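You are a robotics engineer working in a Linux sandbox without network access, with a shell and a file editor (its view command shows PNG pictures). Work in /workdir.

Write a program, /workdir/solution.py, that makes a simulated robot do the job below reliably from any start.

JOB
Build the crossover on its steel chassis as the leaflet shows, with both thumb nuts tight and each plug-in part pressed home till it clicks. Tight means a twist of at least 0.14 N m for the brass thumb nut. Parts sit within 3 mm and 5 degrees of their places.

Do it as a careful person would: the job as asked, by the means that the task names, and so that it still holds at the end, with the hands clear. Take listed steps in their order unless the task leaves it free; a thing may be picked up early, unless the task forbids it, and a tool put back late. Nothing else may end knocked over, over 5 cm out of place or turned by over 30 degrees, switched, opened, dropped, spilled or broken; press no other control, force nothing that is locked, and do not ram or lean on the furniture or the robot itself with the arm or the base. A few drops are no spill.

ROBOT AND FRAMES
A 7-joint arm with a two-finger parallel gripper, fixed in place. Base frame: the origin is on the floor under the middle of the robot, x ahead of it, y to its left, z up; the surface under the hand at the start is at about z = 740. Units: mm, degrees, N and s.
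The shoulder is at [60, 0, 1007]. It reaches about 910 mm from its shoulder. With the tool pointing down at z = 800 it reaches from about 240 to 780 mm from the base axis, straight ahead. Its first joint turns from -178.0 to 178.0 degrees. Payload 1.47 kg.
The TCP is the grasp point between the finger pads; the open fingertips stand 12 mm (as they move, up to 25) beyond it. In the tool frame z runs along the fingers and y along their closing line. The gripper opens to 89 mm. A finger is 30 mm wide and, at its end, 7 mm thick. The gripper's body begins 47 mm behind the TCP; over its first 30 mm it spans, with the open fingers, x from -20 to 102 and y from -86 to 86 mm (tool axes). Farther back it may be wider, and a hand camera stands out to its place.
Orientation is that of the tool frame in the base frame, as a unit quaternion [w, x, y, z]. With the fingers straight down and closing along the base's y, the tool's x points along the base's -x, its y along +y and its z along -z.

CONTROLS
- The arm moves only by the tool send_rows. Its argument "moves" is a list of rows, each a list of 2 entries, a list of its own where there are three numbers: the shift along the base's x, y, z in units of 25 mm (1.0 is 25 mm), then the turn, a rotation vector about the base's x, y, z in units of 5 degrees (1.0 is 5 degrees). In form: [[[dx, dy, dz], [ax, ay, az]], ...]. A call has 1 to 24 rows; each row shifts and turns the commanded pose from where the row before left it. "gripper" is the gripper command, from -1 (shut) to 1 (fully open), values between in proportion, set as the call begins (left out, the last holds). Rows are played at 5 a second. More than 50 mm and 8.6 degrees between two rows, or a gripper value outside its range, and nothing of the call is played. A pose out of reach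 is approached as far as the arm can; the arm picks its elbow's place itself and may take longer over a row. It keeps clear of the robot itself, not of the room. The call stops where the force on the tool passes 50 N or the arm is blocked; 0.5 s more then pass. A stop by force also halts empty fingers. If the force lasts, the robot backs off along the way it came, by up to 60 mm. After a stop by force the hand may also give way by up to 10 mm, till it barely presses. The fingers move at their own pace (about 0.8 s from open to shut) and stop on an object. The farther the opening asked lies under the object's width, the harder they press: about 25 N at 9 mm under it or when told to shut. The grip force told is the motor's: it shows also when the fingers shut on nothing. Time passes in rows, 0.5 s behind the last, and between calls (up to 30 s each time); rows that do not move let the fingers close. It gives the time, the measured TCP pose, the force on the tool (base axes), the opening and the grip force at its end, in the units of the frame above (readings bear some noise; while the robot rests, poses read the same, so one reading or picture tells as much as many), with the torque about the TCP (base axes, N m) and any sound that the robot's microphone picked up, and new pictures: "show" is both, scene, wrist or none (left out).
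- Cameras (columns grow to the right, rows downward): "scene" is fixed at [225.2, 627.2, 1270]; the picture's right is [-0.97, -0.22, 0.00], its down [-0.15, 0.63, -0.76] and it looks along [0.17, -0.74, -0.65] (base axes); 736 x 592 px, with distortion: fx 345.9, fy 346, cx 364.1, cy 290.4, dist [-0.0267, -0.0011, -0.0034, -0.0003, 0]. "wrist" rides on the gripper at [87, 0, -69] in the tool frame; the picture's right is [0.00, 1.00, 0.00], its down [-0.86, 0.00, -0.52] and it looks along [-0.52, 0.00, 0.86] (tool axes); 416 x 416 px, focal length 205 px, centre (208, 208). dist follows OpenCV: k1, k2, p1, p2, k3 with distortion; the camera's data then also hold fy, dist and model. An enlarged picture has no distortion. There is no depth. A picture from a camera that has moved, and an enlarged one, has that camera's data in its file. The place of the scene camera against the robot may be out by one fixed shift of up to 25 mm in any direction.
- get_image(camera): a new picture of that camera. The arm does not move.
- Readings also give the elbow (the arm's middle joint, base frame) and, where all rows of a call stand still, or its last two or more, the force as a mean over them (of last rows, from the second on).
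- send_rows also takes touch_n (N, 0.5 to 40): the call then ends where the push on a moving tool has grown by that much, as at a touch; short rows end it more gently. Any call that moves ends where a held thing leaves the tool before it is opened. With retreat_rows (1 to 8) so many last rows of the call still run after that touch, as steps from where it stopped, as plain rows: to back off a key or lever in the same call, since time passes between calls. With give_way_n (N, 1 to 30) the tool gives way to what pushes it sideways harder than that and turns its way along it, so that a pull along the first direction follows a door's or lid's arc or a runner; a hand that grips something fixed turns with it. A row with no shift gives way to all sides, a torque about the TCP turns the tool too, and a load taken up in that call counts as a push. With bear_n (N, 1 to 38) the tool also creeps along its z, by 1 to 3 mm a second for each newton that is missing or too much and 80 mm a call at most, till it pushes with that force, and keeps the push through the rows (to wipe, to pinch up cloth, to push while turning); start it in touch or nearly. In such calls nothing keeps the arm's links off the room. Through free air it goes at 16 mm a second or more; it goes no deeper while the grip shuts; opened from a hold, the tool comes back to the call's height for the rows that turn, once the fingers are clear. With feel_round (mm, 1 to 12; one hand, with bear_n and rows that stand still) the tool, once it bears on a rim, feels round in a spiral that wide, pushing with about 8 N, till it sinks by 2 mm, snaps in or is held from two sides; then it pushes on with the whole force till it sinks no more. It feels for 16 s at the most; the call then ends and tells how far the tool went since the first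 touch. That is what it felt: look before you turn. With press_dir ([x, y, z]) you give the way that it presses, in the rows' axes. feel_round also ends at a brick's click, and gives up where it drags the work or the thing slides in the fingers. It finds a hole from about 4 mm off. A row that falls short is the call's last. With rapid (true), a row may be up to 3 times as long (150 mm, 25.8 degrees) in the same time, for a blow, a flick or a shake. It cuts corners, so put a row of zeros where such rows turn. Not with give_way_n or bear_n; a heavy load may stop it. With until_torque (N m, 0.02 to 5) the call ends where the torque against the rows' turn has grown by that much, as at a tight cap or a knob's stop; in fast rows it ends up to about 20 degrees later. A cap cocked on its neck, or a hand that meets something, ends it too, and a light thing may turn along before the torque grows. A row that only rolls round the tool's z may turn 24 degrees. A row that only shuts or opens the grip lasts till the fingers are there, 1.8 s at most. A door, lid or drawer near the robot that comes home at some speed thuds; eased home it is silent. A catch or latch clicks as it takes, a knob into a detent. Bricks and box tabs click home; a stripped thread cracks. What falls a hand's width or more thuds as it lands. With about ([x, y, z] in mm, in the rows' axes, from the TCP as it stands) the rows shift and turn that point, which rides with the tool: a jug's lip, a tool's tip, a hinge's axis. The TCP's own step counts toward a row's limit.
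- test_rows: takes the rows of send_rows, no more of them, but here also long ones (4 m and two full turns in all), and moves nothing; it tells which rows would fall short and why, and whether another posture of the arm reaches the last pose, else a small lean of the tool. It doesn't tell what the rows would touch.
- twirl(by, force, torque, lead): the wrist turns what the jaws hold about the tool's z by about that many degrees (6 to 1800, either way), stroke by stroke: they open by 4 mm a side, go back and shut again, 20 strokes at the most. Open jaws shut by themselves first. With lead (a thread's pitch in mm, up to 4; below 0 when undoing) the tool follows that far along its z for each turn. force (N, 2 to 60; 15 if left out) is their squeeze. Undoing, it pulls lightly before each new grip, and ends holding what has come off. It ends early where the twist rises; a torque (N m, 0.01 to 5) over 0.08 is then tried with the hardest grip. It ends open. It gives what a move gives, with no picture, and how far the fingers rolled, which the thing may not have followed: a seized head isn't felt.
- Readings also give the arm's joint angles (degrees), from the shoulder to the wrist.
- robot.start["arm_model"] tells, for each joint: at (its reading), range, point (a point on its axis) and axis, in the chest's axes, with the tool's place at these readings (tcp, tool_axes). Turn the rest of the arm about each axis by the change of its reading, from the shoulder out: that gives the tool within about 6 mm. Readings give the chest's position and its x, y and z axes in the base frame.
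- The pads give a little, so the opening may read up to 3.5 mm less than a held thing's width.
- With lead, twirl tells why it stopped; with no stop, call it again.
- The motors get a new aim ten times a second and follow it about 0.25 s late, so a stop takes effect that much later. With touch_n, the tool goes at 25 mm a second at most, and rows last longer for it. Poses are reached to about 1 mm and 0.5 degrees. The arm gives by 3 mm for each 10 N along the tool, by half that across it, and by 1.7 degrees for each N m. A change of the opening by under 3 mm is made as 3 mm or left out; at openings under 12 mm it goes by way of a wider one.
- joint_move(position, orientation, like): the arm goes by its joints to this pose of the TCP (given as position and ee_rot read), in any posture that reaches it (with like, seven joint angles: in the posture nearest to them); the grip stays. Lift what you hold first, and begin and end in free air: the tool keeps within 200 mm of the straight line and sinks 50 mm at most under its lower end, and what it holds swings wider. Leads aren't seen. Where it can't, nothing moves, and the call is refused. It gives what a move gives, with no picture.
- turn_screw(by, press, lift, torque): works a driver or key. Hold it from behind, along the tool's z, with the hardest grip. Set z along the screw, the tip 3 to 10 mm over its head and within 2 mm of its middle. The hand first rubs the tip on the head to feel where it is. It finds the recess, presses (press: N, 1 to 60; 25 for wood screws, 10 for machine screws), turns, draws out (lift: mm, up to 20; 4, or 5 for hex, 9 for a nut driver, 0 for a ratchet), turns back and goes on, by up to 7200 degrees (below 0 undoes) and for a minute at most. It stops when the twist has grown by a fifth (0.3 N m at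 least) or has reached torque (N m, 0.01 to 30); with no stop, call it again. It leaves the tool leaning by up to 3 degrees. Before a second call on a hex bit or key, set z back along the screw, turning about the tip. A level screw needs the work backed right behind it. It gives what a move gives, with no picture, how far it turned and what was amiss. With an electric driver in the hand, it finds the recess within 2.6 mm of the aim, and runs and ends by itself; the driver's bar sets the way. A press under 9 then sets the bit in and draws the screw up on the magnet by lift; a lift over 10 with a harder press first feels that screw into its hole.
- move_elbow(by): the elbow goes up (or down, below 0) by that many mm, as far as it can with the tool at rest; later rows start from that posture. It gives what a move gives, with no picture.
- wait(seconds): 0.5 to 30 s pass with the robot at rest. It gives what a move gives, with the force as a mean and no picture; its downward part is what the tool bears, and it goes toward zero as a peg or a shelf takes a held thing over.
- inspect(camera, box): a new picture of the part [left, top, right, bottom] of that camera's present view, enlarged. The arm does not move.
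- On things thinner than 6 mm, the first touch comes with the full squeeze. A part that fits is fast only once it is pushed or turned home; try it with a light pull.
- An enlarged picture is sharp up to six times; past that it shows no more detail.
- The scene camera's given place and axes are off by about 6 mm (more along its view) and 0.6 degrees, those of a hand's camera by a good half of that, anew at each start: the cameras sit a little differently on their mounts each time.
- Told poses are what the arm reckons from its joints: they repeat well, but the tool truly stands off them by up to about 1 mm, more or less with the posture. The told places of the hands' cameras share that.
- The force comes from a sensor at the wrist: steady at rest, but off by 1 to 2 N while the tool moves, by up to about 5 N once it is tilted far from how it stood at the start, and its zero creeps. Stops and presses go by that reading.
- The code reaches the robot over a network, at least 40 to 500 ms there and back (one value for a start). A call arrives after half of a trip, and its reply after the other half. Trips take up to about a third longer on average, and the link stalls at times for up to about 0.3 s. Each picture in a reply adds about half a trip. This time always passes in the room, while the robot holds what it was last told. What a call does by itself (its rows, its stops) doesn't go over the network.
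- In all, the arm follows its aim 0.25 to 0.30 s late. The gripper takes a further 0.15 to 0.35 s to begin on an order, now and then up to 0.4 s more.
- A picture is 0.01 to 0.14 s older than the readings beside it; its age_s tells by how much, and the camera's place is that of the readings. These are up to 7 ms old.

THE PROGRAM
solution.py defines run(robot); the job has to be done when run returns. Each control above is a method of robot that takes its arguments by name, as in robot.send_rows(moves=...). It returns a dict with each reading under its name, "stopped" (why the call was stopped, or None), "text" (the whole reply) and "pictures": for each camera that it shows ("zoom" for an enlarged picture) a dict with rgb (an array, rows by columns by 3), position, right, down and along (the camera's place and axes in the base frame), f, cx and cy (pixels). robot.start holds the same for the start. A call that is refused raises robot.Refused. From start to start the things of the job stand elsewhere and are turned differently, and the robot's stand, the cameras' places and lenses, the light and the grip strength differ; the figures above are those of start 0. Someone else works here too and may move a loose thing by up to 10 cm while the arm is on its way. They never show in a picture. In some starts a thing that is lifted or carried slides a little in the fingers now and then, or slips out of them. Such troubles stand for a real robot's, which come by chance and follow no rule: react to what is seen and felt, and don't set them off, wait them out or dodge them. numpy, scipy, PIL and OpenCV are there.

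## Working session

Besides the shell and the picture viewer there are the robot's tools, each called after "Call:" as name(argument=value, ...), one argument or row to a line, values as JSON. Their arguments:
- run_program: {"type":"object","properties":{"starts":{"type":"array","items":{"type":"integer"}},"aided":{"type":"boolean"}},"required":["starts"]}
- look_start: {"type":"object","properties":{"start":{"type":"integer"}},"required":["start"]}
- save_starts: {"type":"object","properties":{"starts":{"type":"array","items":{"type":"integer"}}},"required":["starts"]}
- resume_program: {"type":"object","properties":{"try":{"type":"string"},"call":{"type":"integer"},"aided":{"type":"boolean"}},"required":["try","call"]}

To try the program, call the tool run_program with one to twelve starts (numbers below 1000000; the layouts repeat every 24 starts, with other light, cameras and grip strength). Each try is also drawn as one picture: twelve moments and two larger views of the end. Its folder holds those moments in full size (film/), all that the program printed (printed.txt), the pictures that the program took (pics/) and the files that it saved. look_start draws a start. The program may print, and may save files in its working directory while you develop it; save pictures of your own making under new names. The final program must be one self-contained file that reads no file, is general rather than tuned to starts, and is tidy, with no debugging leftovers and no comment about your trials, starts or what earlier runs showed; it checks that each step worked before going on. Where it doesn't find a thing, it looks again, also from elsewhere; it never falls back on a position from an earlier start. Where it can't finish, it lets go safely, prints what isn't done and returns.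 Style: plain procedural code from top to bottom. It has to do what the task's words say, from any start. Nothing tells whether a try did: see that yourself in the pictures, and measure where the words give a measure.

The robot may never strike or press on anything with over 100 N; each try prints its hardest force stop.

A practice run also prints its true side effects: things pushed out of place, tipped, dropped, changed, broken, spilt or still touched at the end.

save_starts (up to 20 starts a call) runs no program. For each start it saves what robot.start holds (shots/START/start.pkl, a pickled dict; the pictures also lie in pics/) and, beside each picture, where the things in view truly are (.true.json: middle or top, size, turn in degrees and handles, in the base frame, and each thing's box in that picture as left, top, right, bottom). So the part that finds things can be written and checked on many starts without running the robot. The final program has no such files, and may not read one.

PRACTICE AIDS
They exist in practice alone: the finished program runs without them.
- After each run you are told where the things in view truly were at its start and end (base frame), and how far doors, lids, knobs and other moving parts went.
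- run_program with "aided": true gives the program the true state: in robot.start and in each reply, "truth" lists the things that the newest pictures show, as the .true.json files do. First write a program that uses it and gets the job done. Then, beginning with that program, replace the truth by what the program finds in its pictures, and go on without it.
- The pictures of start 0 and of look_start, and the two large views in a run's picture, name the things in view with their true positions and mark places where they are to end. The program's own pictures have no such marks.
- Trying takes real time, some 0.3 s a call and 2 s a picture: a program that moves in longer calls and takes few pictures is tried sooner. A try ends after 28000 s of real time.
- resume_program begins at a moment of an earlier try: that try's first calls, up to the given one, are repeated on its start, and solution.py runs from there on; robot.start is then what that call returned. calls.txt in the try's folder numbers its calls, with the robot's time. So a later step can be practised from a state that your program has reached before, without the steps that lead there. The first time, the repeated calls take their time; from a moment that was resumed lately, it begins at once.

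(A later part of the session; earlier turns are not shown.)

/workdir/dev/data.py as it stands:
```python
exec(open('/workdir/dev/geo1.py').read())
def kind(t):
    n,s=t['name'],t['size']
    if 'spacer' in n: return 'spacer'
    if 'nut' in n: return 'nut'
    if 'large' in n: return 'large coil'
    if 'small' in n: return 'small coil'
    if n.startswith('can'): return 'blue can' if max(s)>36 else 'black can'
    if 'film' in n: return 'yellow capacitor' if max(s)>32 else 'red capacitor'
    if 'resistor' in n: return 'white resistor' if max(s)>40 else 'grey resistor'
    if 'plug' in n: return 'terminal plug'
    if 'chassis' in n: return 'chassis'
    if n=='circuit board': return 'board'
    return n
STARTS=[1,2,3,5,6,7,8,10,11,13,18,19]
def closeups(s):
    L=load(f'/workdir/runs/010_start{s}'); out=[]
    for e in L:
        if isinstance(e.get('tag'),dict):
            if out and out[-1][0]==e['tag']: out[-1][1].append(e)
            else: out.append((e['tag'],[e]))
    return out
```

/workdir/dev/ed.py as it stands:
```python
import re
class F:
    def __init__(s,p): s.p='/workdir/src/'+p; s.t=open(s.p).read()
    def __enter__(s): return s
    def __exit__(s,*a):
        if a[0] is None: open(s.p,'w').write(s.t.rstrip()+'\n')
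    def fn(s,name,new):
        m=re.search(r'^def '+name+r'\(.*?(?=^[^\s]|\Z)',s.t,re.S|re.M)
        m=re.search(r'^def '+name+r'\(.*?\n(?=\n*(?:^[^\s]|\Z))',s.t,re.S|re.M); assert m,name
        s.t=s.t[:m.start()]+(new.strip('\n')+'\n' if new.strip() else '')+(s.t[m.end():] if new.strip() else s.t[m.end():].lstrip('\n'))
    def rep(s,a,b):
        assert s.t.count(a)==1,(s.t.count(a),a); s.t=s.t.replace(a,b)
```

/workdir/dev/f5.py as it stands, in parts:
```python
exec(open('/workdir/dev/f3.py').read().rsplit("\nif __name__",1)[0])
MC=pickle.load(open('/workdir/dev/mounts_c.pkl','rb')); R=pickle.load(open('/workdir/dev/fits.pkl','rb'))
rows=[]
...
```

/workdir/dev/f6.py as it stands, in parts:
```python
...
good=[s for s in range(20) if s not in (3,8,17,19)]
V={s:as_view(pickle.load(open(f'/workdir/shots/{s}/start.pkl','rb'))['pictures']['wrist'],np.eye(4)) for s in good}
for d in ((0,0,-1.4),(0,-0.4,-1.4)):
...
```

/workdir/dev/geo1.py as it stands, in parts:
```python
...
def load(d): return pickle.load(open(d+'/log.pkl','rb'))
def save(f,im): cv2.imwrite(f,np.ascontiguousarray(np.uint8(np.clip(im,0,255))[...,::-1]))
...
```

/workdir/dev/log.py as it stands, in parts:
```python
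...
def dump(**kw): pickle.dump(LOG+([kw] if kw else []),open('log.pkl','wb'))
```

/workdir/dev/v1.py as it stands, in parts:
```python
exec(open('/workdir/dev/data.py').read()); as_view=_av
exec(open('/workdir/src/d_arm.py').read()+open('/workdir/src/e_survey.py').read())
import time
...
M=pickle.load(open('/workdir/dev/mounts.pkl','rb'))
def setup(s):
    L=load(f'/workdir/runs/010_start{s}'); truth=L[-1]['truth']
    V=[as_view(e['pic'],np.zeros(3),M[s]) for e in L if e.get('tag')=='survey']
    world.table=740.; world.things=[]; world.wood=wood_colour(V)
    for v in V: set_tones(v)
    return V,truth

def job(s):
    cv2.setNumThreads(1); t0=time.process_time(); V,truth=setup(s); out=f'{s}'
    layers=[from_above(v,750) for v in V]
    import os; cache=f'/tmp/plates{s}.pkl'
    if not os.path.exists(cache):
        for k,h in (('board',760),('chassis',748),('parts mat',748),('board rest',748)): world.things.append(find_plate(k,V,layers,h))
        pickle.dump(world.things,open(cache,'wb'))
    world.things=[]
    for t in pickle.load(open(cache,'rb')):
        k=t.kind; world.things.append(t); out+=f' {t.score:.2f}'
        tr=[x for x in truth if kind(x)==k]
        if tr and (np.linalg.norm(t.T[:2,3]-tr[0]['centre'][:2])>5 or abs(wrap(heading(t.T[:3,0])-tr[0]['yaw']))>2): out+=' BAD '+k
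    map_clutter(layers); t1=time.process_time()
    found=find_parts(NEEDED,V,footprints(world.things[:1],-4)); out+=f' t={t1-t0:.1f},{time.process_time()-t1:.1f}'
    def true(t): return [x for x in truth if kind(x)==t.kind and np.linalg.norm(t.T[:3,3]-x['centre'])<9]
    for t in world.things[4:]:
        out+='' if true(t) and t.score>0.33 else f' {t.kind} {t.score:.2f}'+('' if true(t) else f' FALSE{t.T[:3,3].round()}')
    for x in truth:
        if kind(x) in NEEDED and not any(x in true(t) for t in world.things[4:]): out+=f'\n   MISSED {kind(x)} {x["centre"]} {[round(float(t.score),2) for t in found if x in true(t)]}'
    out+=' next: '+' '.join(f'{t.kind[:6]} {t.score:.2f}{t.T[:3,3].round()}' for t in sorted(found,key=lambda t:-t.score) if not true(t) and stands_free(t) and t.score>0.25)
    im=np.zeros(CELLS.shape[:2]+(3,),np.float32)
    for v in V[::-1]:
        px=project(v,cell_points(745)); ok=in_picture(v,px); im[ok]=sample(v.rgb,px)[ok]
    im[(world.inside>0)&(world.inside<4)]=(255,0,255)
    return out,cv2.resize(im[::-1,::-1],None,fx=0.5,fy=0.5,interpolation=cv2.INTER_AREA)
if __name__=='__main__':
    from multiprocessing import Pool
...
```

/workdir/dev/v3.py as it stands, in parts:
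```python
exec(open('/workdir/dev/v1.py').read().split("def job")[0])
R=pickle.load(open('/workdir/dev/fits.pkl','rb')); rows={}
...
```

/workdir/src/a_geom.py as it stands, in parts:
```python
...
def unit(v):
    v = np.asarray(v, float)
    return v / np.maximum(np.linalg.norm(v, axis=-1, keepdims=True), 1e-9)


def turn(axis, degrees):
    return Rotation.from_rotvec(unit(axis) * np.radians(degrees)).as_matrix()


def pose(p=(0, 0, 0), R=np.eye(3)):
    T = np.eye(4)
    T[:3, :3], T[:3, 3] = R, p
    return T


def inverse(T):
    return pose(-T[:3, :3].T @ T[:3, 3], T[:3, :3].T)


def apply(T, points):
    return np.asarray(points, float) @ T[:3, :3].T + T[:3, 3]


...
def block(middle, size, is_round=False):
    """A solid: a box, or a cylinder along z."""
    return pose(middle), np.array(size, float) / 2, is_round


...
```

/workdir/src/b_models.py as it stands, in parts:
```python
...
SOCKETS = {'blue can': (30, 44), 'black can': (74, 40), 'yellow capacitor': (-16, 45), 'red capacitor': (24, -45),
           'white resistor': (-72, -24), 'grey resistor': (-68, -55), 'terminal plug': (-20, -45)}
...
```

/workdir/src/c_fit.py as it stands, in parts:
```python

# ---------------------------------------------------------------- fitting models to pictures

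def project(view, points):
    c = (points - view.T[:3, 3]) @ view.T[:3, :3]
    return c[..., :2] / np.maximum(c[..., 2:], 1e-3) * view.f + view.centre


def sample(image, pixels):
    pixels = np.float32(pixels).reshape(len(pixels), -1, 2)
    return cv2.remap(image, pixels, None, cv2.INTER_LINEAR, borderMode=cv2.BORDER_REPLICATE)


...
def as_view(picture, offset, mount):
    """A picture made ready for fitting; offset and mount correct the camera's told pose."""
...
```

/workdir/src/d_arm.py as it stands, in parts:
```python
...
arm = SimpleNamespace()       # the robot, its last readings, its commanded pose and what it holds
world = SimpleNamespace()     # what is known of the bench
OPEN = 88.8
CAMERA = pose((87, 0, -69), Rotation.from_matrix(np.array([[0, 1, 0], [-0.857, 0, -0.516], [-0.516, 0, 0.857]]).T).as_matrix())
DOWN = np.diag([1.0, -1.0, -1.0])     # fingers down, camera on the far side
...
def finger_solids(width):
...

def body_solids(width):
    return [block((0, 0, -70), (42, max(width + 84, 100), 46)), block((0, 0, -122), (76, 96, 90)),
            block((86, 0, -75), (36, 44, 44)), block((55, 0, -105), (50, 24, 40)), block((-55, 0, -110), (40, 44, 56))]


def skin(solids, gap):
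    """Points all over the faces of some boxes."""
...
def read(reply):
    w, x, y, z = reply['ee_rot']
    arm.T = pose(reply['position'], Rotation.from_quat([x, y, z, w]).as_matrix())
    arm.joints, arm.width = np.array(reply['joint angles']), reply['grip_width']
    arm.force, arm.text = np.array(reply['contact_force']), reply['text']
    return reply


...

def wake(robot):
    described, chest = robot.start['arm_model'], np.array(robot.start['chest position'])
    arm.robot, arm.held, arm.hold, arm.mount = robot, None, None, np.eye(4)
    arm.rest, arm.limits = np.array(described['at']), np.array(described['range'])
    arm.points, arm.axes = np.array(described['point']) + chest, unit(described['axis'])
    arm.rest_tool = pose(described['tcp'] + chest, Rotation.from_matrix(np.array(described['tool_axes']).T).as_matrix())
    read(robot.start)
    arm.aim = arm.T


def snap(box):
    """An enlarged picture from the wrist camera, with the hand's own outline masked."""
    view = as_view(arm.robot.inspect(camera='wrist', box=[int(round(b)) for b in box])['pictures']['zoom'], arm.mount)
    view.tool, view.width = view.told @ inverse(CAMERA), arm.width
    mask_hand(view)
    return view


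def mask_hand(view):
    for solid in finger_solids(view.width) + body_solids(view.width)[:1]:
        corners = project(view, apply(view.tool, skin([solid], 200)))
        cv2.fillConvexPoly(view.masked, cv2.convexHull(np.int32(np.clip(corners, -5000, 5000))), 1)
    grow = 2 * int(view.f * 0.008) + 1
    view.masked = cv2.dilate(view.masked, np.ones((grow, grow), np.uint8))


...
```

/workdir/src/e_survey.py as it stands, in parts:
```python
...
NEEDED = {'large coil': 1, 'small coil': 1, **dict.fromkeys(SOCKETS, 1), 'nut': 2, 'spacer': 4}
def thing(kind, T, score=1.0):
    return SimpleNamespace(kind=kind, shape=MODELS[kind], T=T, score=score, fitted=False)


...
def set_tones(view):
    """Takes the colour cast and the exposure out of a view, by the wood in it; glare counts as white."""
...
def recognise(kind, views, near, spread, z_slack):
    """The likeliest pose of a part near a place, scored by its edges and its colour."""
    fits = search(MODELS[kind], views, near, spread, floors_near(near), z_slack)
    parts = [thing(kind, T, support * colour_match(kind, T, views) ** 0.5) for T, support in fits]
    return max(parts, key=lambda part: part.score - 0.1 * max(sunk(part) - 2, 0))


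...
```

View /tmp/m.png

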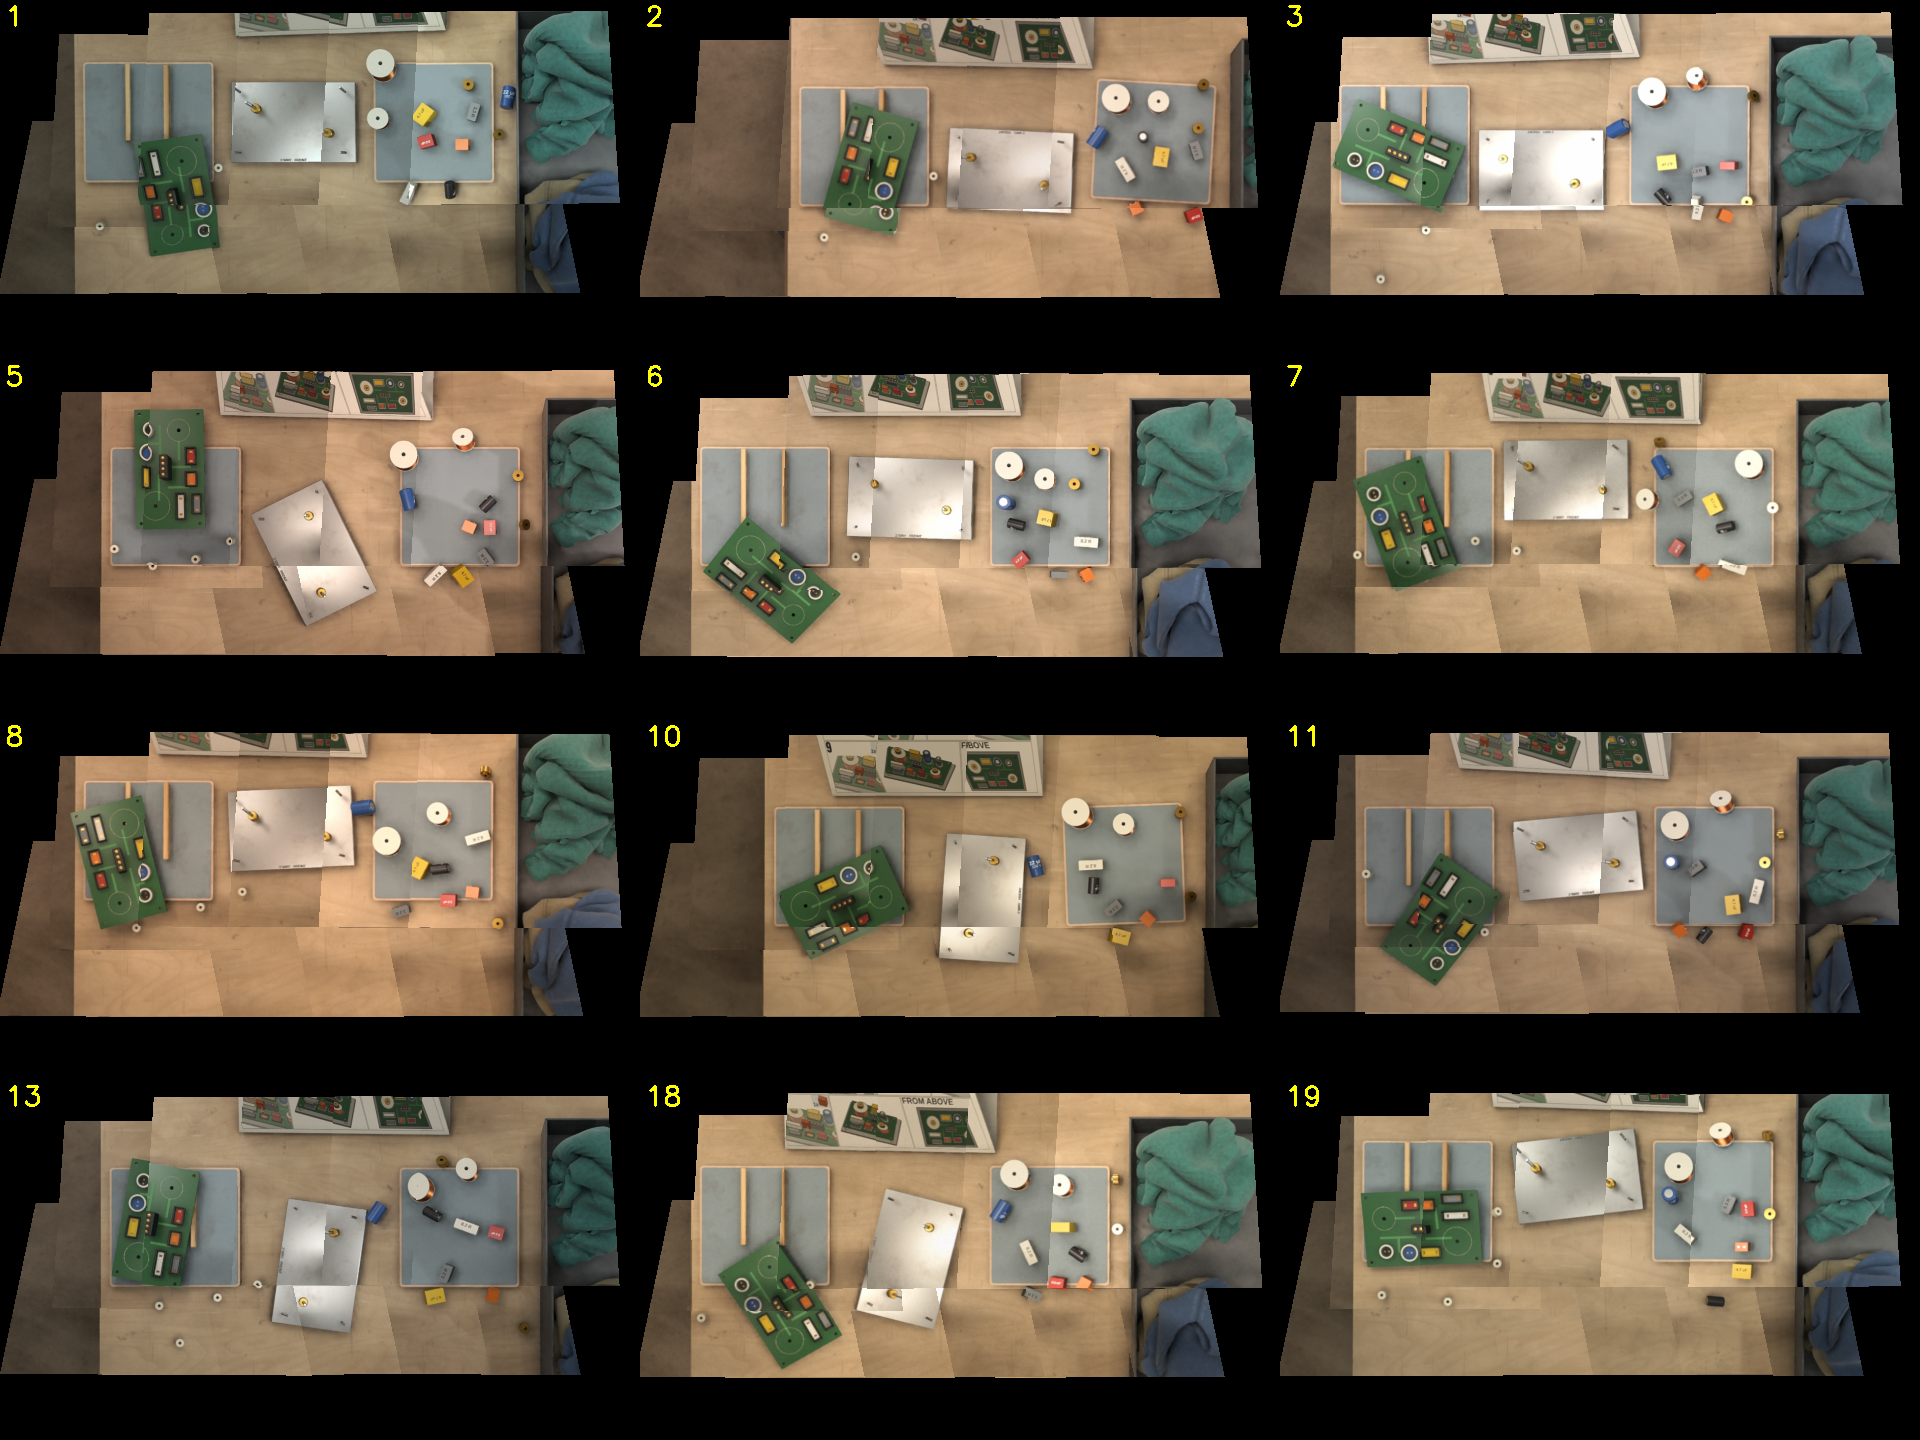

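```bash
cd /workdir && export OMP_NUM_THREADS=1 OPENBLAS_NUM_THREADS=1 && cat > /tmp/h.py <<'EOF'
exec(open('/workdir/dev/v1.py').read().replace("__name__=='__main__'","0"))
CAMERA=pose((86.7,0,-69.5),turn(Z,90)@turn(X,-31.13))
ims=[]
for s in (0,3,7):
    st=pickle.load(open(f'/workdir/shots/{s}/start.pkl','rb')); p=st['pictures']['scene']
    v=as_view(p,np.zeros(3),np.eye(4)); read(st)
    k=5; c=project(v,apply(arm.T,[0,0,-70])); x0,y0=int(c[0]-70),max(0,int(c[1]-75))
    im=cv2.resize(np.ascontiguousarray(p['rgb'][y0:y0+140,x0:x0+140]),None,fx=k,fy=k,interpolation=cv2.INTER_CUBIC)
    for sol in finger_solids(88.8)+body_solids(88.8):
        q=(project(v,apply(arm.T,skin([sol],500)))-(x0,y0)+0.5)*k
        cv2.polylines(im,[cv2.convexHull(np.int32(q))],True,(255,0,255),1)
    ims.append(im)
save('/tmp/m.png',np.hstack(ims))
for s in (1,2,5,6):
    L=load(f'/workdir/runs/010_start{s}')[:-1]
    o=np.array([(as_view(e['pic'],np.zeros(3),np.eye(4)).told@inverse(CAMERA))[:3,3]-e['T'][:3,3] for e in L])
    st=pickle.load(open(f'/workdir/shots/{s}/start.pkl','rb')); read(st)
    print(s,o.mean(0).round(2),o.std(0).round(2),((as_view(st['pictures']['wrist'],np.zeros(3),np.eye(4)).told@inverse(CAMERA))[:3,3]-arm.T[:3,3]).round(2))
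print(list(st.keys()))
EOF
python3 /tmp/h.py; ls runs/004_start0 runs/005_start8 runs/009_start11 | head -40
```

```text
1 [-0.43  0.56  0.05] [0.2  0.31 0.27] [-0.56  0.78  0.05]
2 [-0.77  0.33  0.01] [0.2  0.33 0.2 ] [-0.83  0.37 -0.04]
5 [ 0.53 -0.78  0.06] [0.21 0.3  0.19] [ 0.48 -0.69  0.07]
6 [-0.67 -0.26  0.06] [0.2  0.26 0.25] [-0.79 -0.17  0.14]
['stopped', 'text', 'time', 'position', 'ee_rot', 'contact_force', 'wrist_torque', 'grip_width', 'grasp_force', 'joint angles', 'elbow', 'chest position', 'chest axes', 'pictures', 'arm_model']
runs/004_start0:
calls.txt
film
film.png
pics
printed.txt
solution.py

runs/005_start8:
calls.txt
film
film.png
pics
printed.txt
solution.py

runs/009_start11:
calls.txt
film
film.png
log.pkl
pics
printed.txt
solution.py
```

View /tmp/m.png

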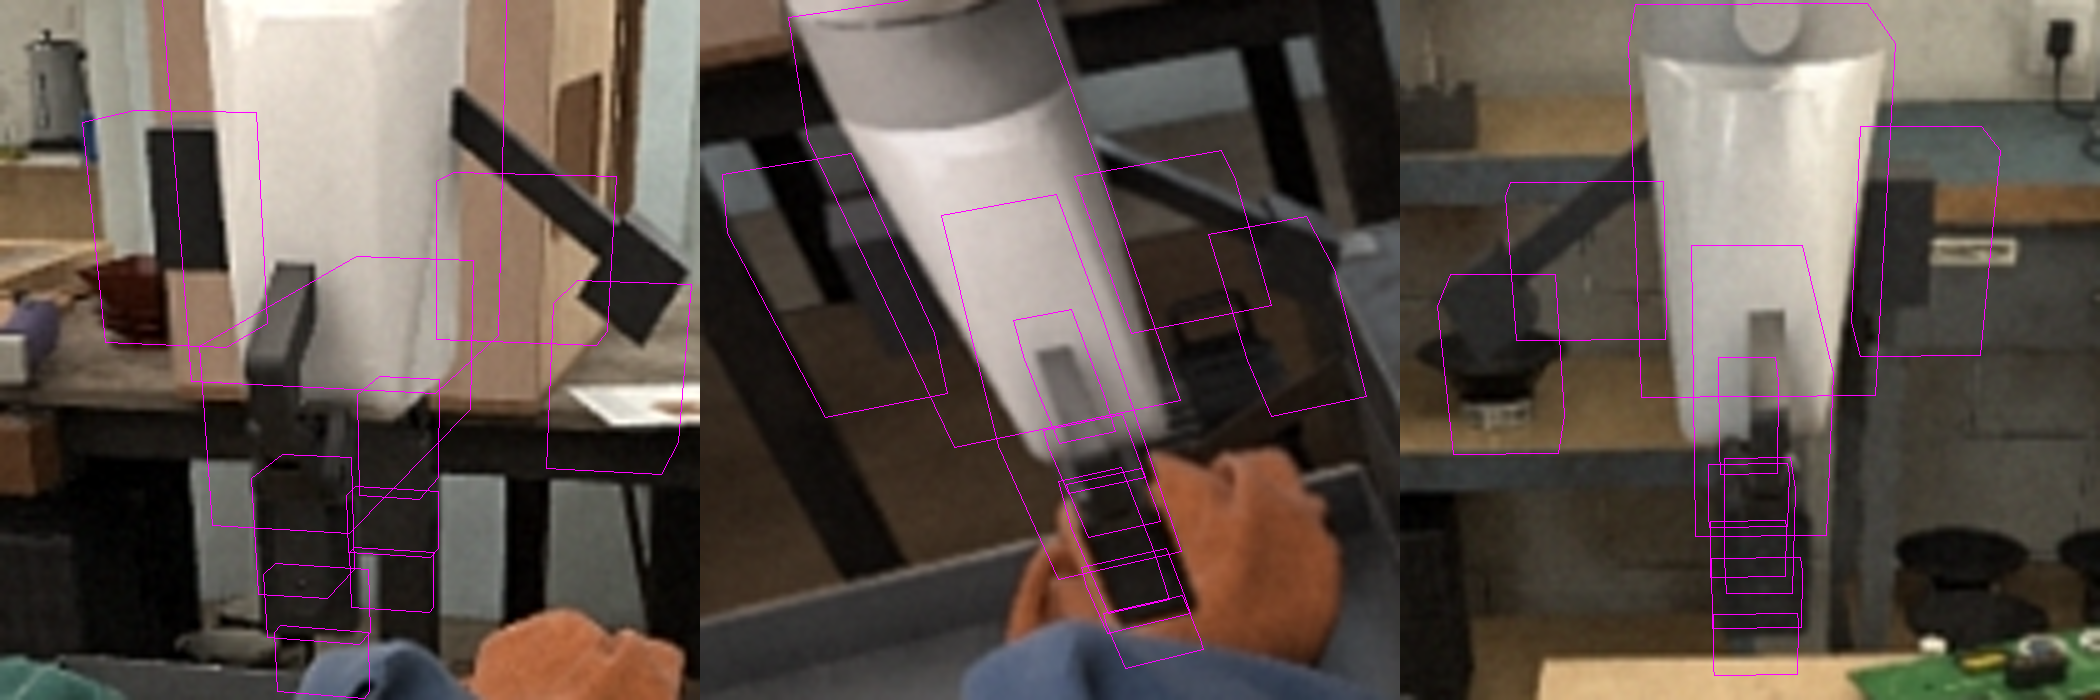

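```bash
cd /workdir && export OMP_NUM_THREADS=1 OPENBLAS_NUM_THREADS=1 && cat > /tmp/e.py <<'EOF'
import sys; sys.path.insert(0,'/workdir/dev')
from ed import F
with F('d_arm.py') as f:
    f.rep("CAMERA = pose((87, 0, -69), Rotation.from_matrix(np.array([[0, 1, 0], [-0.857, 0, -0.516], [-0.516, 0, 0.857]]).T).as_matrix())",
          "CAMERA = pose((86.7, 0, -69.5), turn(Z, 90) @ turn(X, -31.13))")
    f.fn('body_solids','''
def body_solids(width):
    """The linkage, the housing, the wrist, the camera with its bracket, and the cable's plug."""
    return [block((0, 0, -70), (44, max(width + 84, 100), 46)), block((0, 0, -122), (72, 96, 90)), block((0, 0, -230), (90, 90, 126)),
            block((86, 0, -77), (36, 44, 40)), block((55, 0, -110), (50, 24, 44)), block((-45, 0, -114), (26, 30, 40))]
''')
    f.fn('wake','''
def wake(robot):
    described, chest = robot.start['arm_model'], np.array(robot.start['chest position'])
    arm.robot, arm.held, arm.hold, arm.mount = robot, None, None, np.eye(4)
    arm.rest, arm.limits = np.array(described['at']), np.array(described['range'])
    arm.points, arm.axes = np.array(described['point']) + chest, unit(described['axis'])
    arm.rest_tool = pose(described['tcp'] + chest, Rotation.from_matrix(np.array(described['tool_axes']).T).as_matrix())
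    read(robot.start)
    arm.aim = arm.T
    told = as_view(robot.start['pictures']['wrist'], 0, arm.mount).told
    arm.offset = (told @ inverse(CAMERA) - arm.T)[:3, 3]
''')
    f.rep("['pictures']['zoom'], arm.mount)","['pictures']['zoom'], arm.offset, arm.mount)")
EOF
python3 /tmp/e.py; cat > /tmp/cue.py <<'EOF'
def facing(part, view, normal):
    """How squarely a view sees the face of a part that has this normal."""
    return float(unit(apply(inverse(part.T), view.T[:3, 3]) - normal * part.shape.size / 2) @ normal)


def face_colours(part, view, points):
    return np.log(sample(view.rgb, project(view, apply(part.T, points))) + 12.0)


def top_evidence(part, view):
    """Above 0 where a view shows that a part's z points to its top, below 0 where to its bottom.
    The print on a box sits nearer its top; a can's top bears a disc and the plug's two screws."""
    length, width, height = part.shape.size
    if part.kind in PRINTED:
        side = max(Y, -Y, key=lambda normal: facing(part, view, normal))
        rows = np.linspace(-height / 2 + 2, height / 2 - 2, 24)
        grid = [[(x, side[1] * width / 2, z) for x in np.arange(-length / 2 + 3, length / 2 - 3, 0.4)] for z in rows]
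        ink = np.linalg.norm(np.diff(face_colours(part, view, grid), axis=1), axis=2).mean(1)
        plain = np.percentile(ink, 20) + 1e-3
        ink = np.maximum(ink - 1.3 * plain, 0)
        return np.clip(ink @ rows / (ink.sum() + 3 * plain) / 1.5, -1, 1) * np.clip(4 * facing(part, view, side) - 0.8, 0, 1)
    end = max(Z, -Z, key=lambda normal: facing(part, view, normal))
    ring = np.array([turn(Z, a) @ X for a in range(0, 360, 30)])
    if part.shape.is_round:
        marks, plain = ring * 0.17 * length, ring * 0.39 * length
    else:
        marks, plain = np.r_[ring - 5.5 * X, ring + 5.5 * X], np.r_[ring * (1, 0.3, 0) - 5.5 * Y, ring * (1, 0.3, 0) + 5.5 * Y, ring * (0.3, 3, 0)]
    marks, plain = (np.median(face_colours(part, view, points + end * height / 2)[:, 0], 0) for points in (marks, plain))
    print('    contrast',(marks-plain).round(2),round(facing(part,view,end),2))
    return end[2] * np.clip((np.linalg.norm(marks - plain) - 0.4) / 0.25, -1, 1) * np.clip(5 * facing(part, view, end) - 1.2, 0, 1)
EOF
cat > dev/k1.py <<'EOF'
exec(open('/workdir/dev/v1.py').read().replace("__name__=='__main__'","0"))
MC=pickle.load(open('/workdir/dev/mounts_c.pkl','rb'))
def job(s):
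    cv2.setNumThreads(1); V,truth=setup(s); world.things=pickle.load(open(f'/tmp/plates{s}.pkl','rb')); out=[]
    m,off=MC.get(s,(M[s],np.zeros(3)))
    for t,es in closeups(s):
        views=[as_view(e['pic'],off,m) for e in es]
        for v in views: v.tool,v.width=v.told@inverse(CAMERA),88.8; mask_hand(v); set_tones(v)
        t0=time.process_time(); p=recognise(kind(t),views,np.array(t['centre'])+(2,-3,0),7.5,1.0)
        out.append((s,kind(t),t['centre'],p.T,p.score,time.process_time()-t0))
    return out
if __name__=='__main__':
    from multiprocessing import Pool
    import os; print([os.path.exists(f'/tmp/plates{s}.pkl') for s in STARTS])
    R=sum(Pool(2).map(job,STARTS),[]); pickle.dump(R,open('/workdir/dev/close.pkl','wb'))
    for k in NEEDED:
        r=[x for x in R if x[1]==k]; print(k,'t %.1f'%np.mean([x[5] for x in r]),' '.join(f'{x[0]}:{x[4]:.2f}'+('' if np.linalg.norm(x[3][:3,3]-x[2])<2.5 else '(%.0f)'%np.linalg.norm(x[3][:3,3]-x[2])) for x in r))
EOF
python3 dev/k1.py
```

```text
[True, True, True, True, True, True, True, True, True, True, True, True]
large coil t 0.1 1:0.73 2:0.42 3:0.44(3) 5:0.72 6:0.40 7:0.39 8:0.15(9) 10:0.66 11:0.64 13:0.72 18:0.36 19:0.35(4)
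small coil t 0.2 1:0.48 2:0.69 3:0.69(3) 5:0.69 6:0.33 7:0.28 8:0.24(3) 10:0.53 11:0.75 13:0.76 18:0.40 19:0.44(5)
blue can t 0.1 1:0.23 2:0.34 3:0.35(5) 5:0.41 6:0.35 7:0.28 8:0.27(5) 10:0.30 11:0.40 13:0.33 18:0.23 19:0.34(3)
black can t 0.1 1:0.32 2:0.32 3:0.38(3) 5:0.35 6:0.35 7:0.16 8:0.36(5) 10:0.31 11:0.24 13:0.33 18:0.37 19:0.30(4)
yellow capacitor t 0.1 1:0.52 2:0.45 3:0.48(3) 5:0.36 6:0.51 7:0.50(3) 8:0.53(4) 10:0.49 11:0.46 13:0.43 18:0.60 19:0.34(3)
red capacitor t 0.2 1:0.35 2:0.50 3:0.44(3) 5:0.45 6:0.50 7:0.42 8:0.41(5) 10:0.57 11:0.40 13:0.32 18:0.28 19:0.29(3)
white resistor t 0.2 1:0.52(3) 2:0.49 3:0.27(3) 5:0.53 6:0.51 7:0.41 8:0.36(5) 10:0.60 11:0.39 13:0.41 18:0.38 19:0.44(4)
grey resistor t 0.1 1:0.22 2:0.29 3:0.35(3) 5:0.47 6:0.47 7:0.30 8:0.30(15) 10:0.52 11:0.46 13:0.31 18:0.36 19:0.23(7)
terminal plug t 0.2 1:0.00(7) 2:0.45 3:0.49(3) 6:0.45 7:0.35(3) 8:0.28(4) 10:0.59 11:0.44(3) 18:0.49
nut t 0.2 1:0.36 1:0.57 2:0.52 2:0.54 3:0.46(3) 3:0.32(4) 5:0.36 5:0.57 6:0.39 6:0.60 7:0.35 7:0.37(3) 8:0.30(4) 8:0.53(3) 10:0.26 10:0.50 11:0.17(3) 11:0.50 13:0.29 13:0.53 18:0.28 18:0.20 19:0.28(5) 19:0.37(4)
spacer t 0.1 1:0.53 1:0.53 2:0.44 2:0.06(26) 2:0.60 3:0.01(24) 3:0.26 3:0.35(3) 5:0.63 5:0.33 5:0.64 5:0.67 6:0.38 6:0.02(11) 7:0.52(3) 7:0.57(3) 7:0.00(29) 7:0.39 8:0.22(6) 8:0.40(5) 8:0.22(5) 11:0.46 11:0.55 13:0.41 13:0.53 13:0.65 13:0.51 18:0.25 18:0.53 19:0.28(5) 19:0.31(5) 19:0.30(5) 19:0.36(7)
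```

```bash
cd /workdir && export OMP_NUM_THREADS=1 OPENBLAS_NUM_THREADS=1 && cat > dev/k2.py <<'EOF'
exec(open('/workdir/dev/k1.py').read().replace("__name__=='__main__'","0"))
PRINTED=('yellow capacitor','red capacitor','white resistor','grey resistor')
exec(open('/tmp/cue.py').read().replace("print('    contrast',(marks-plain).round(2),round(facing(part,view,end),2))","DBG.append('%.2f@%.1f'%(np.linalg.norm(marks-plain),facing(part,view,end)))"))
R=pickle.load(open('/workdir/dev/close.pkl','rb')); rows={}
for s in STARTS:
    m,off=MC.get(s,(M[s],np.zeros(3)))
    for (t,es),r in zip(closeups(s),[r for r in R if r[0]==s]):
        if r[1] not in SOCKETS: continue
        views=[as_view(e['pic'],off,m) for e in es]; p=thing(r[1],r[3]); DBG=[]
        ev=[top_evidence(p,v) for v in views]
        v=views[int(np.argmax(np.abs(ev)))]; c=project(v,p.T[:3,3]); h=v.f*30/np.linalg.norm(v.T[:3,3]-p.T[:3,3])
        im=np.uint8(v.rgb).copy(); q=project(v,apply(p.T,[0,0,np.sign(sum(ev))*(p.shape.size[2]/2+5)]))
        cv2.circle(im,(int(q[0]),int(q[1])),5,(255,0,255),-1)
        im=cv2.resize(cv2.getRectSubPix(im,(int(2*h),int(2*h)),tuple(map(float,c))),(160,160),interpolation=cv2.INTER_AREA)
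        cv2.putText(im,f'{s} '+' '.join(f'{e:.1f}' for e in ev),(2,14),0,0.5,(255,255,0),1); cv2.putText(im,' '.join(DBG),(2,155),0,0.42,(0,255,255),1)
        rows.setdefault(r[1],[]).append(im)
save('/tmp/m.png',np.vstack([np.hstack(v+[np.zeros((160,160,3),np.uint8)]*(12-len(v))) for v in rows.values()]))
EOF
python3 dev/k2.py
```

```text
1 0.18 0.28 0.16 0.21 t=0.5,12.2 black can 0.34 FALSE[ 582. -143.  763.]
   MISSED black can [582.0, -144.0, 754.0] []
   MISSED terminal plug [624.0, -100.0, 756.0] [] next: black  0.34[ 582. -143.  763.]
2 0.20 0.33 0.18 0.18 t=0.5,10.3 red capacitor 0.49 FALSE[ 528. -346.  757.] blue can 0.31
   MISSED spacer [500.0, 254.0, 746.0] []
   MISSED red capacitor [528.0, -349.0, 747.0] [] next: red ca 0.49[ 528. -346.  757.]
3 0.27 0.31 0.46 0.18 t=0.5,11.3
   MISSED nut [555.0, -179.0, 754.0] []
   MISSED spacer [605.0, 418.0, 754.0] [] next: 
5 0.31 0.29 0.40 0.11 t=0.5,11.4 terminal plug 0.44 FALSE[ 625. -183.  755.] red capacitor 0.32 next: termin 0.44[ 625. -183.  755.]
6 0.29 0.27 0.37 0.32 t=0.5,11.5 blue can 0.30
   MISSED spacer [580.0, 485.0, 754.0] [] next: white  0.37[609. 112. 772.] white  0.25[687. 332. 756.]
7 0.16 0.28 0.18 0.18 t=0.5,15.0 blue can 0.32 red capacitor 0.31 black can 0.24
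   MISSED spacer [523.0, 467.0, 746.0] [] next: 
8 0.24 0.28 0.31 0.19 t=0.5,15.4 blue can 0.33 terminal plug 0.32 black can 0.23 nut 0.18 next: 
10 0.23 0.33 0.52 0.20 t=0.5,10.8 next: 
11 0.24 0.32 0.39 0.25 t=0.5,13.3 nut 0.32 black can 0.28 next: 
13 0.26 0.35 0.43 0.21 t=0.6,9.4 terminal plug 0.52 FALSE[ 530. -226.  752.] next: termin 0.52[ 530. -226.  752.]
18 0.24 0.26 0.35 0.33 t=0.5,15.1 black can 0.31 nut 0.29 next: 
19 0.16 0.19 0.28 0.11 t=0.5,17.5 spacer 0.46 FALSE[592. 323. 755.] blue can 0.32 terminal plug 0.27 FALSE[ 625. -172.  760.] nut 0.27 small coil 0.27
   MISSED spacer [592.0, 319.0, 746.0] [] next: spacer 0.46[592. 323. 755.] termin 0.27[ 625. -172.  760.]
```

View /tmp/m.png

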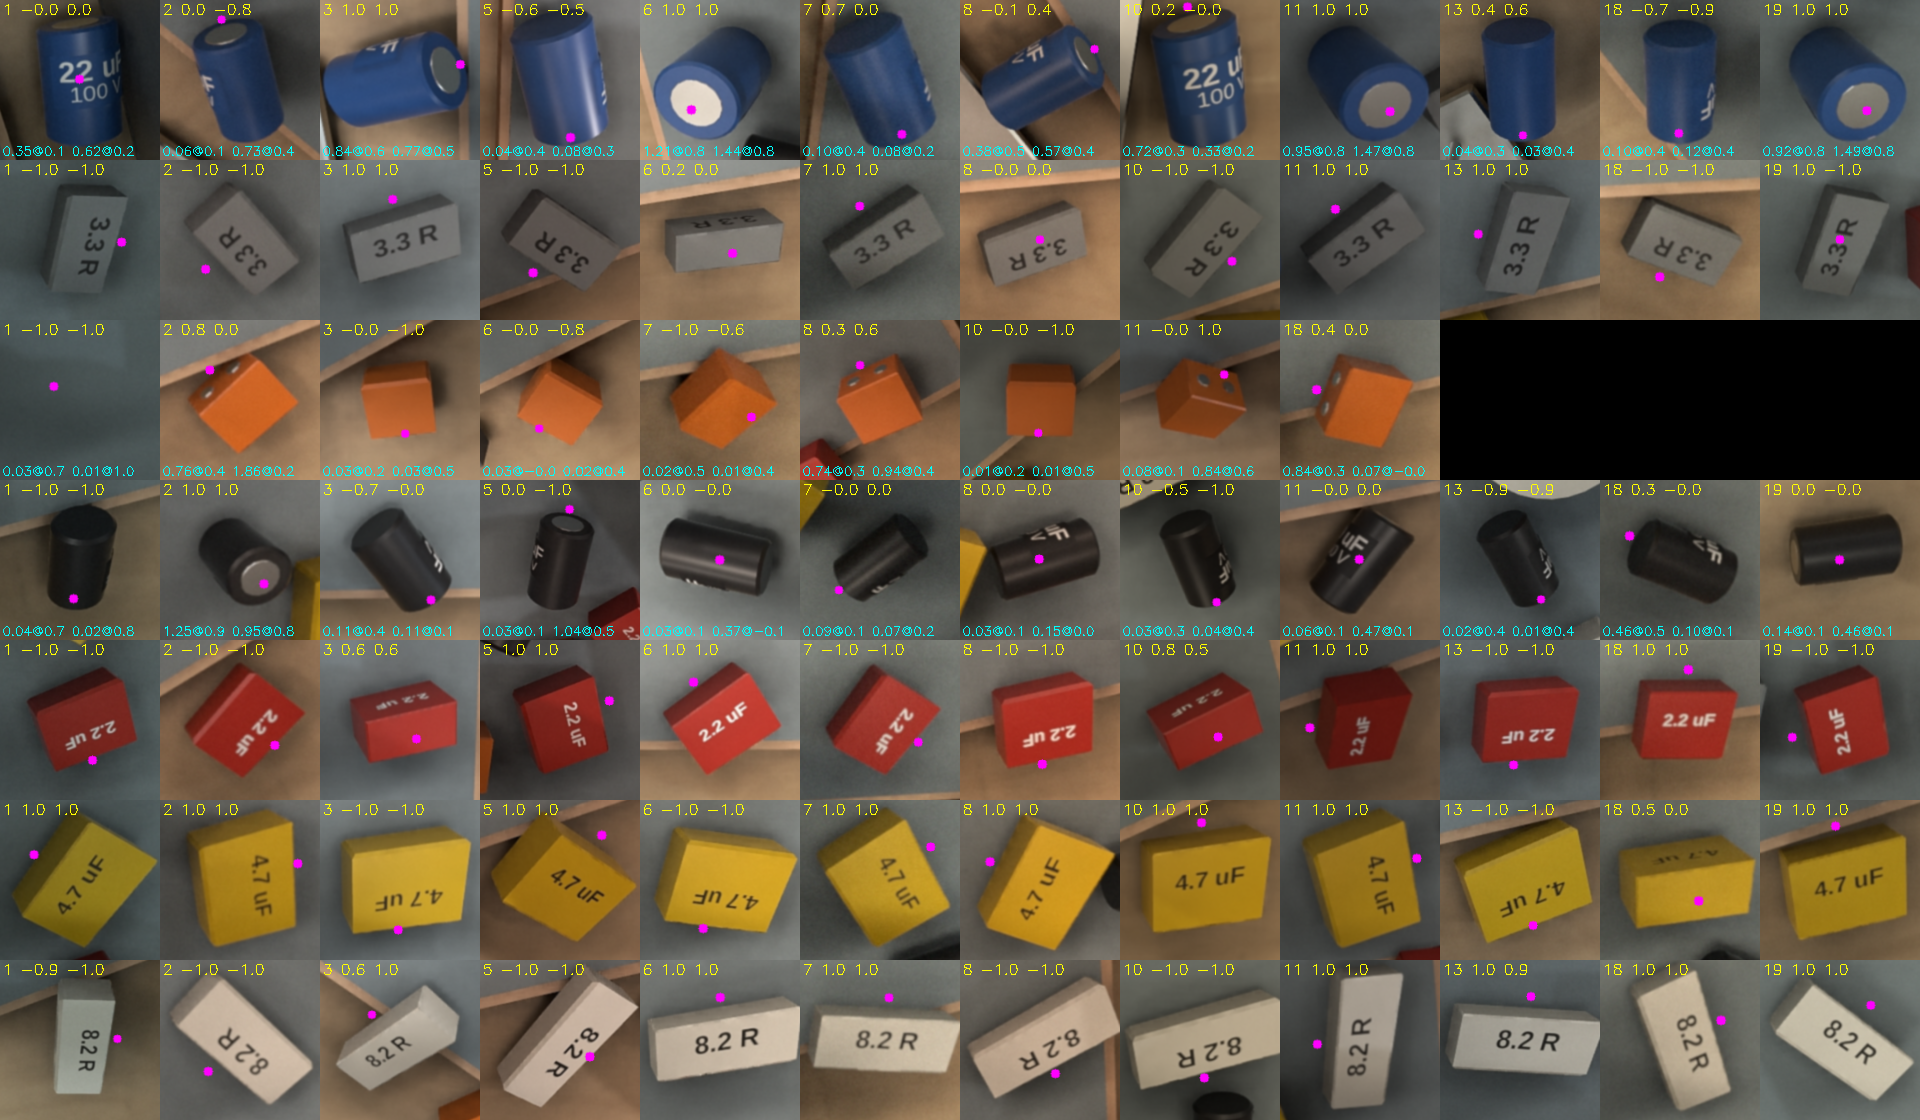

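```bash
cd /workdir && sed -n '/^def run/,$p' runs/008_start12/solution.py | head -60; head -c 2500 runs/008_start12/printed.txt; sed -n '/^def run/,$p' runs/007_start0/solution.py | head -50;  head -c 1800 runs/007_start0/printed.txt
```

```text
def run(robot):
    init(robot)
    T=robot.start['truth']
    def th(n,k=0): return [t for t in T if t['name']==n][k]
    ch=th('crossover chassis'); b=th('circuit board')
    def on(t,x,y,z): return np.r_[np.array(t['centre'][:2])+(rot([0,0,1],t['yaw'])@[x,y,0])[:2],z]
    for x in (-75,0,75):
        for y in (-35,35):
            view(robot,on(b,x,y,763),180,0,170,60,'btop')
    for x,y in ((-70,-40),(0,0),(40,45)):
        view(robot,on(b,x,y,765),-90,55,200,40,'bside')
    for x,y,z in ((-75,25,775),(80,-15,775),(107,62,760)):
        view(robot,on(ch,x,y,z),-40,60,200,35,'cside')
        view(robot,on(ch,x,y,z),180,0,190,50,'ctop')
    for t in (th('nylon spacer',0),th('brass thumb nut',1),th('large copper coil'),th('small copper coil')):
        view(robot,t['centre'],-20,58,200,35,'pside')
        view(robot,t['centre'],180,0,170,40,'ptop')
    dump()
bside it found no way there; nothing moved
bside it found no way there; nothing moved
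bside it found no way there; nothing moved
def run(robot):
    init(robot)
    T=robot.start['truth']
    for y in (-190,130,450):
        r=jgo(robot,[600,y,1010],tool(180,-10))
        r=hold(robot,1,2,show='wrist'); keep(r,'survey')
        for u,v in ((138,70),(278,70),(138,190),(278,190)):
            keep(zoom(robot,u,v,70),'tile')
    for name,d in (('crossover chassis',260),('circuit board',260)):
        c=np.array([t for t in T if t['name']==name][0]['centre']); c[2]=750
        az=np.degrees(np.arctan2(c[1],c[0]-60))
        for yaw in (-150,-75,0,75,150):
            R=tool(180+az+yaw,0)
            ray=R@np.array([-0.3,0,0.954]); p=c-ray*d-R@CAM
            ex=np.hypot(p[0]-60,p[1])-680
            if ex>0: p[:2]-=ex*np.array([np.cos(np.radians(az)),np.sin(np.radians(az))])
            try: jgo(robot,p,R)
            except robot.Refused as e: print(e); continue
            hold(robot,1,2)
            u,v=proj(pcam(),c); keep(zoom(robot,u,v,115),name)
    dump()
```

```bash
cd /workdir && sed -n '/^def run/,$p' runs/009_start11/solution.py | head -70; head -c 2500 runs/009_start11/printed.txt; python3 - <<'EOF'
import pickle
st=pickle.load(open('/workdir/shots/0/start.pkl','rb')); print(st['text'][:900])
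EOF
```

```text
def run(robot):
    init(robot)
    T=robot.start['truth']
    def th(n,k=0): return [t for t in T if t['name']==n][k]
    ch=th('crossover chassis')
    def on(t,x,y,z): return np.r_[np.array(t['centre'][:2])+(rot([0,0,1],t['yaw'])@[x,y,0])[:2],z]
    jgo(robot,[600,100,860],tool(180)); cmd=np.array([600,100,860.])
    def step(d,n=1,z=0):
        nonlocal cmd
        r=upd(robot.send_rows(moves=[[list(np.array(d)/n/25),[0,0,0]]]*n+[[[0,0,0],[0,0,0]]]*z)); cmd=cmd+d
        a=S.p-cmd; t=r['time']
        r=upd(robot.wait(seconds=0.5)); print(d,n,z,np.round(a,1),np.round(S.p-cmd,1),r['ee_rot'],t)
    step([0,0,0]);step([0,0,0])
    for i in range(5): step([0.3,0,0])
    for i in range(4): step([0,-0.5,0])
    step([0,0,-20],2);step([0,0,20],2);step([0,0,-20],2,2);step([0,0,-3],3);step([0,0,-3],3);step([60,0,0],2);step([-60,0,0],2,3);step([0,2,0]);step([2,0,0])
    for z in (850,930,1010):
        go(robot,[ch['centre'][0]-15,ch['centre'][1],z],tool(180)); hold(robot,1,2)
        keep(zoom(robot,208,140,140),'far')
    n=th('brass thumb nut',0)
    view(robot,n['centre'],-20,50,200,35,'nut');view(robot,n['centre'],-110,50,200,35,'nut');view(robot,n['centre'],180,0,170,35,'nut')
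    view(robot,th('brass thumb nut',1)['centre'],-20,70,230,35,'nut')
    for k in range(2):
      for x,y in ((-70,25),(75,-22)):
        ch=[t for t in hold(robot,-0.2,1,show='scene')['truth'] if t['name']=='crossover chassis'][0]
        p=on(ch,x,y,850); jgo(robot,p,tool(180,-8)); go(robot,p-[3,0,72],step=20,touch_n=8)
        r=hold(robot,-1); print(ch['centre'],ch['yaw'],r['grip_width'],r['contact_force'])
        r=rel(robot,[-50,0,0],step=5); print(r['contact_force'],r['wrist_torque'],r['position'])
        hold(robot,-0.2); rel(robot,[0,0,70])
    dump()
[0, 0, 0] 1 0 [ 0.2 -0.2 -0.3] [ 0.2 -0.2 -0.4] [0.0, 1.0, 0.002, -0.002] 4.5
[0, 0, 0] 1 0 [ 0.2 -0.2 -0.4] [ 0.2 -0.2 -0.4] [0.0, 1.0, 0.002, -0.002] 7.1
[0.3, 0, 0] 1 0 [-0.1 -0.2 -0.4] [-0.1 -0.2 -0.4] [0.0, 1.0, 0.002, -0.002] 9.7
[0.3, 0, 0] 1 0 [-0.4 -0.2 -0.4] [-0.4 -0.2 -0.4] [0.0, 1.0, 0.002, -0.002] 12.3
[0.3, 0, 0] 1 0 [-0.7 -0.2 -0.4] [-0.7 -0.2 -0.4] [0.0, 1.0, 0.002, -0.002] 14.8
[0.3, 0, 0] 1 0 [ 0.4 -0.2 -0.4] [ 0.3 -0.2 -0.4] [0.0, 1.0, 0.002, -0.002] 17.4
[0.3, 0, 0] 1 0 [ 0.  -0.2 -0.4] [ 0.  -0.2 -0.4] [0.0, 1.0, 0.002, -0.002] 20.0
[0, -0.5, 0] 1 0 [ 0.   0.3 -0.4] [ 0.   0.3 -0.4] [0.0, 1.0, 0.002, -0.002] 22.5
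[0, -0.5, 0] 1 0 [ 0.2 -0.6 -0.4] [ 0.1 -0.5 -0.4] [0.0, 1.0, 0.002, -0.002] 25.0
[0, -0.5, 0] 1 0 [ 0.1  0.  -0.4] [ 0.1  0.  -0.4] [0.0, 1.0, 0.002, -0.002] 27.8
[0, -0.5, 0] 1 0 [ 0.1  0.5 -0.4] [ 0.1  0.5 -0.4] [0.0, 1.0, 0.002, -0.002] 30.2
[0, 0, -20] 2 0 [-0.4 -0.1 -0.1] [-0.2 -0.1  0.2] [0.0, 1.0, 0.002, -0.002] 33.0
[0, 0, 20] 2 0 [-0.1  0.1 -0.1] [-0.1  0.1 -0.2] [0.0, 1.0, 0.002, -0.002] 35.7
[0, 0, -20] 2 2 [-0.4 -0.1  0. ] [-0.3 -0.1  0.1] [0.0, 1.0, 0.002, -0.002] 38.9
[0, 0, -3] 3 0 [ 0.   0.2 -0.2] [ 0.   0.1 -0.1] [0.0, 1.0, 0.002, -0.002] 41.9
[0, 0, -3] 3 0 [0.1 0.1 0.5] [0.1 0.1 0.6] [0.0, 1.0, 0.002, -0.002] 44.8
[60, 0, 0] 2 0 [ 0.  -0.1  0.4] [-0.7 -0.1 -0.3] [0.0, 1.0, 0.002, -0.002] 47.5
[-60, 0, 0] 2 3 [ 0.  -0.2  0. ] [ 0.1 -0.2 -0.1] [0.0, 1.0, 0.002, -0.002] 50.8
[0, 2, 0] 1 0 [-0.6  0.1 -0.2] [-0.6 -0.1 -0.2] [0.0, 1.0, 0.001, -0.002] 53.4
[2, 0, 0] 1 0 [ 0.3 -0.3 -0.3] [ 0.2 -0.3 -0.2] [0.0, 1.0, 0.002, -0.002] 56.1
nut it found no way there; nothing moved
[685.0, 162.0, 770.0] -85.0 17.2 [1.6, 1.7, 0.8]
[9.2, 2.3, 0.1] [-0.14, 0.0, 0.22] [655.5, 231.7, 778.5]
[655.0, 158.0, 770.0] -74.0 18.0 [0.4, 1.2, -0.1]
[9.0, 0.8, 0.1] [0.09, -0.12, 0.03] [606.4, 78.0, 778.7]
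[626.0, 154.0, 770.0] -86.0 16.8 [0.3, 0.0, 0.1]
[7.9, 0.9, 0.1] [0.02, -0.34, 0.25] [596.7, 225.7, 779.1]
[596.0, 152.0, 770.0] -75.0 17.6 [0.1, -2.9, 0.3]
[8.0, 0.7, 0.0] [0.03, -0.14, 0.12] [545.9, 76.4, 778.8]
time: 0.0
position: [391.5, 9.6, 1087.6]
ee_rot: [0.0, 0.0, 1.0, -0.001]
contact_force: [0.0, 0.0, 0.0]
wrist_torque: [0.0, 0.0, 0.0]
grip_width: 88.8
grasp_force: 0.0
joint angles: [76.7, -51.6, -45.1, 120.9, -34.2, 99.0, -141.2]
elbow: [49.0, -210.0, 1218.2]
chest position: [-0.0, 0.1, 1007.2]
chest axes: [[1.0, 0.0004, 0.0], [-0.0004, 1.0, 0.0], [0.0, 0.0, 1.0]]
```

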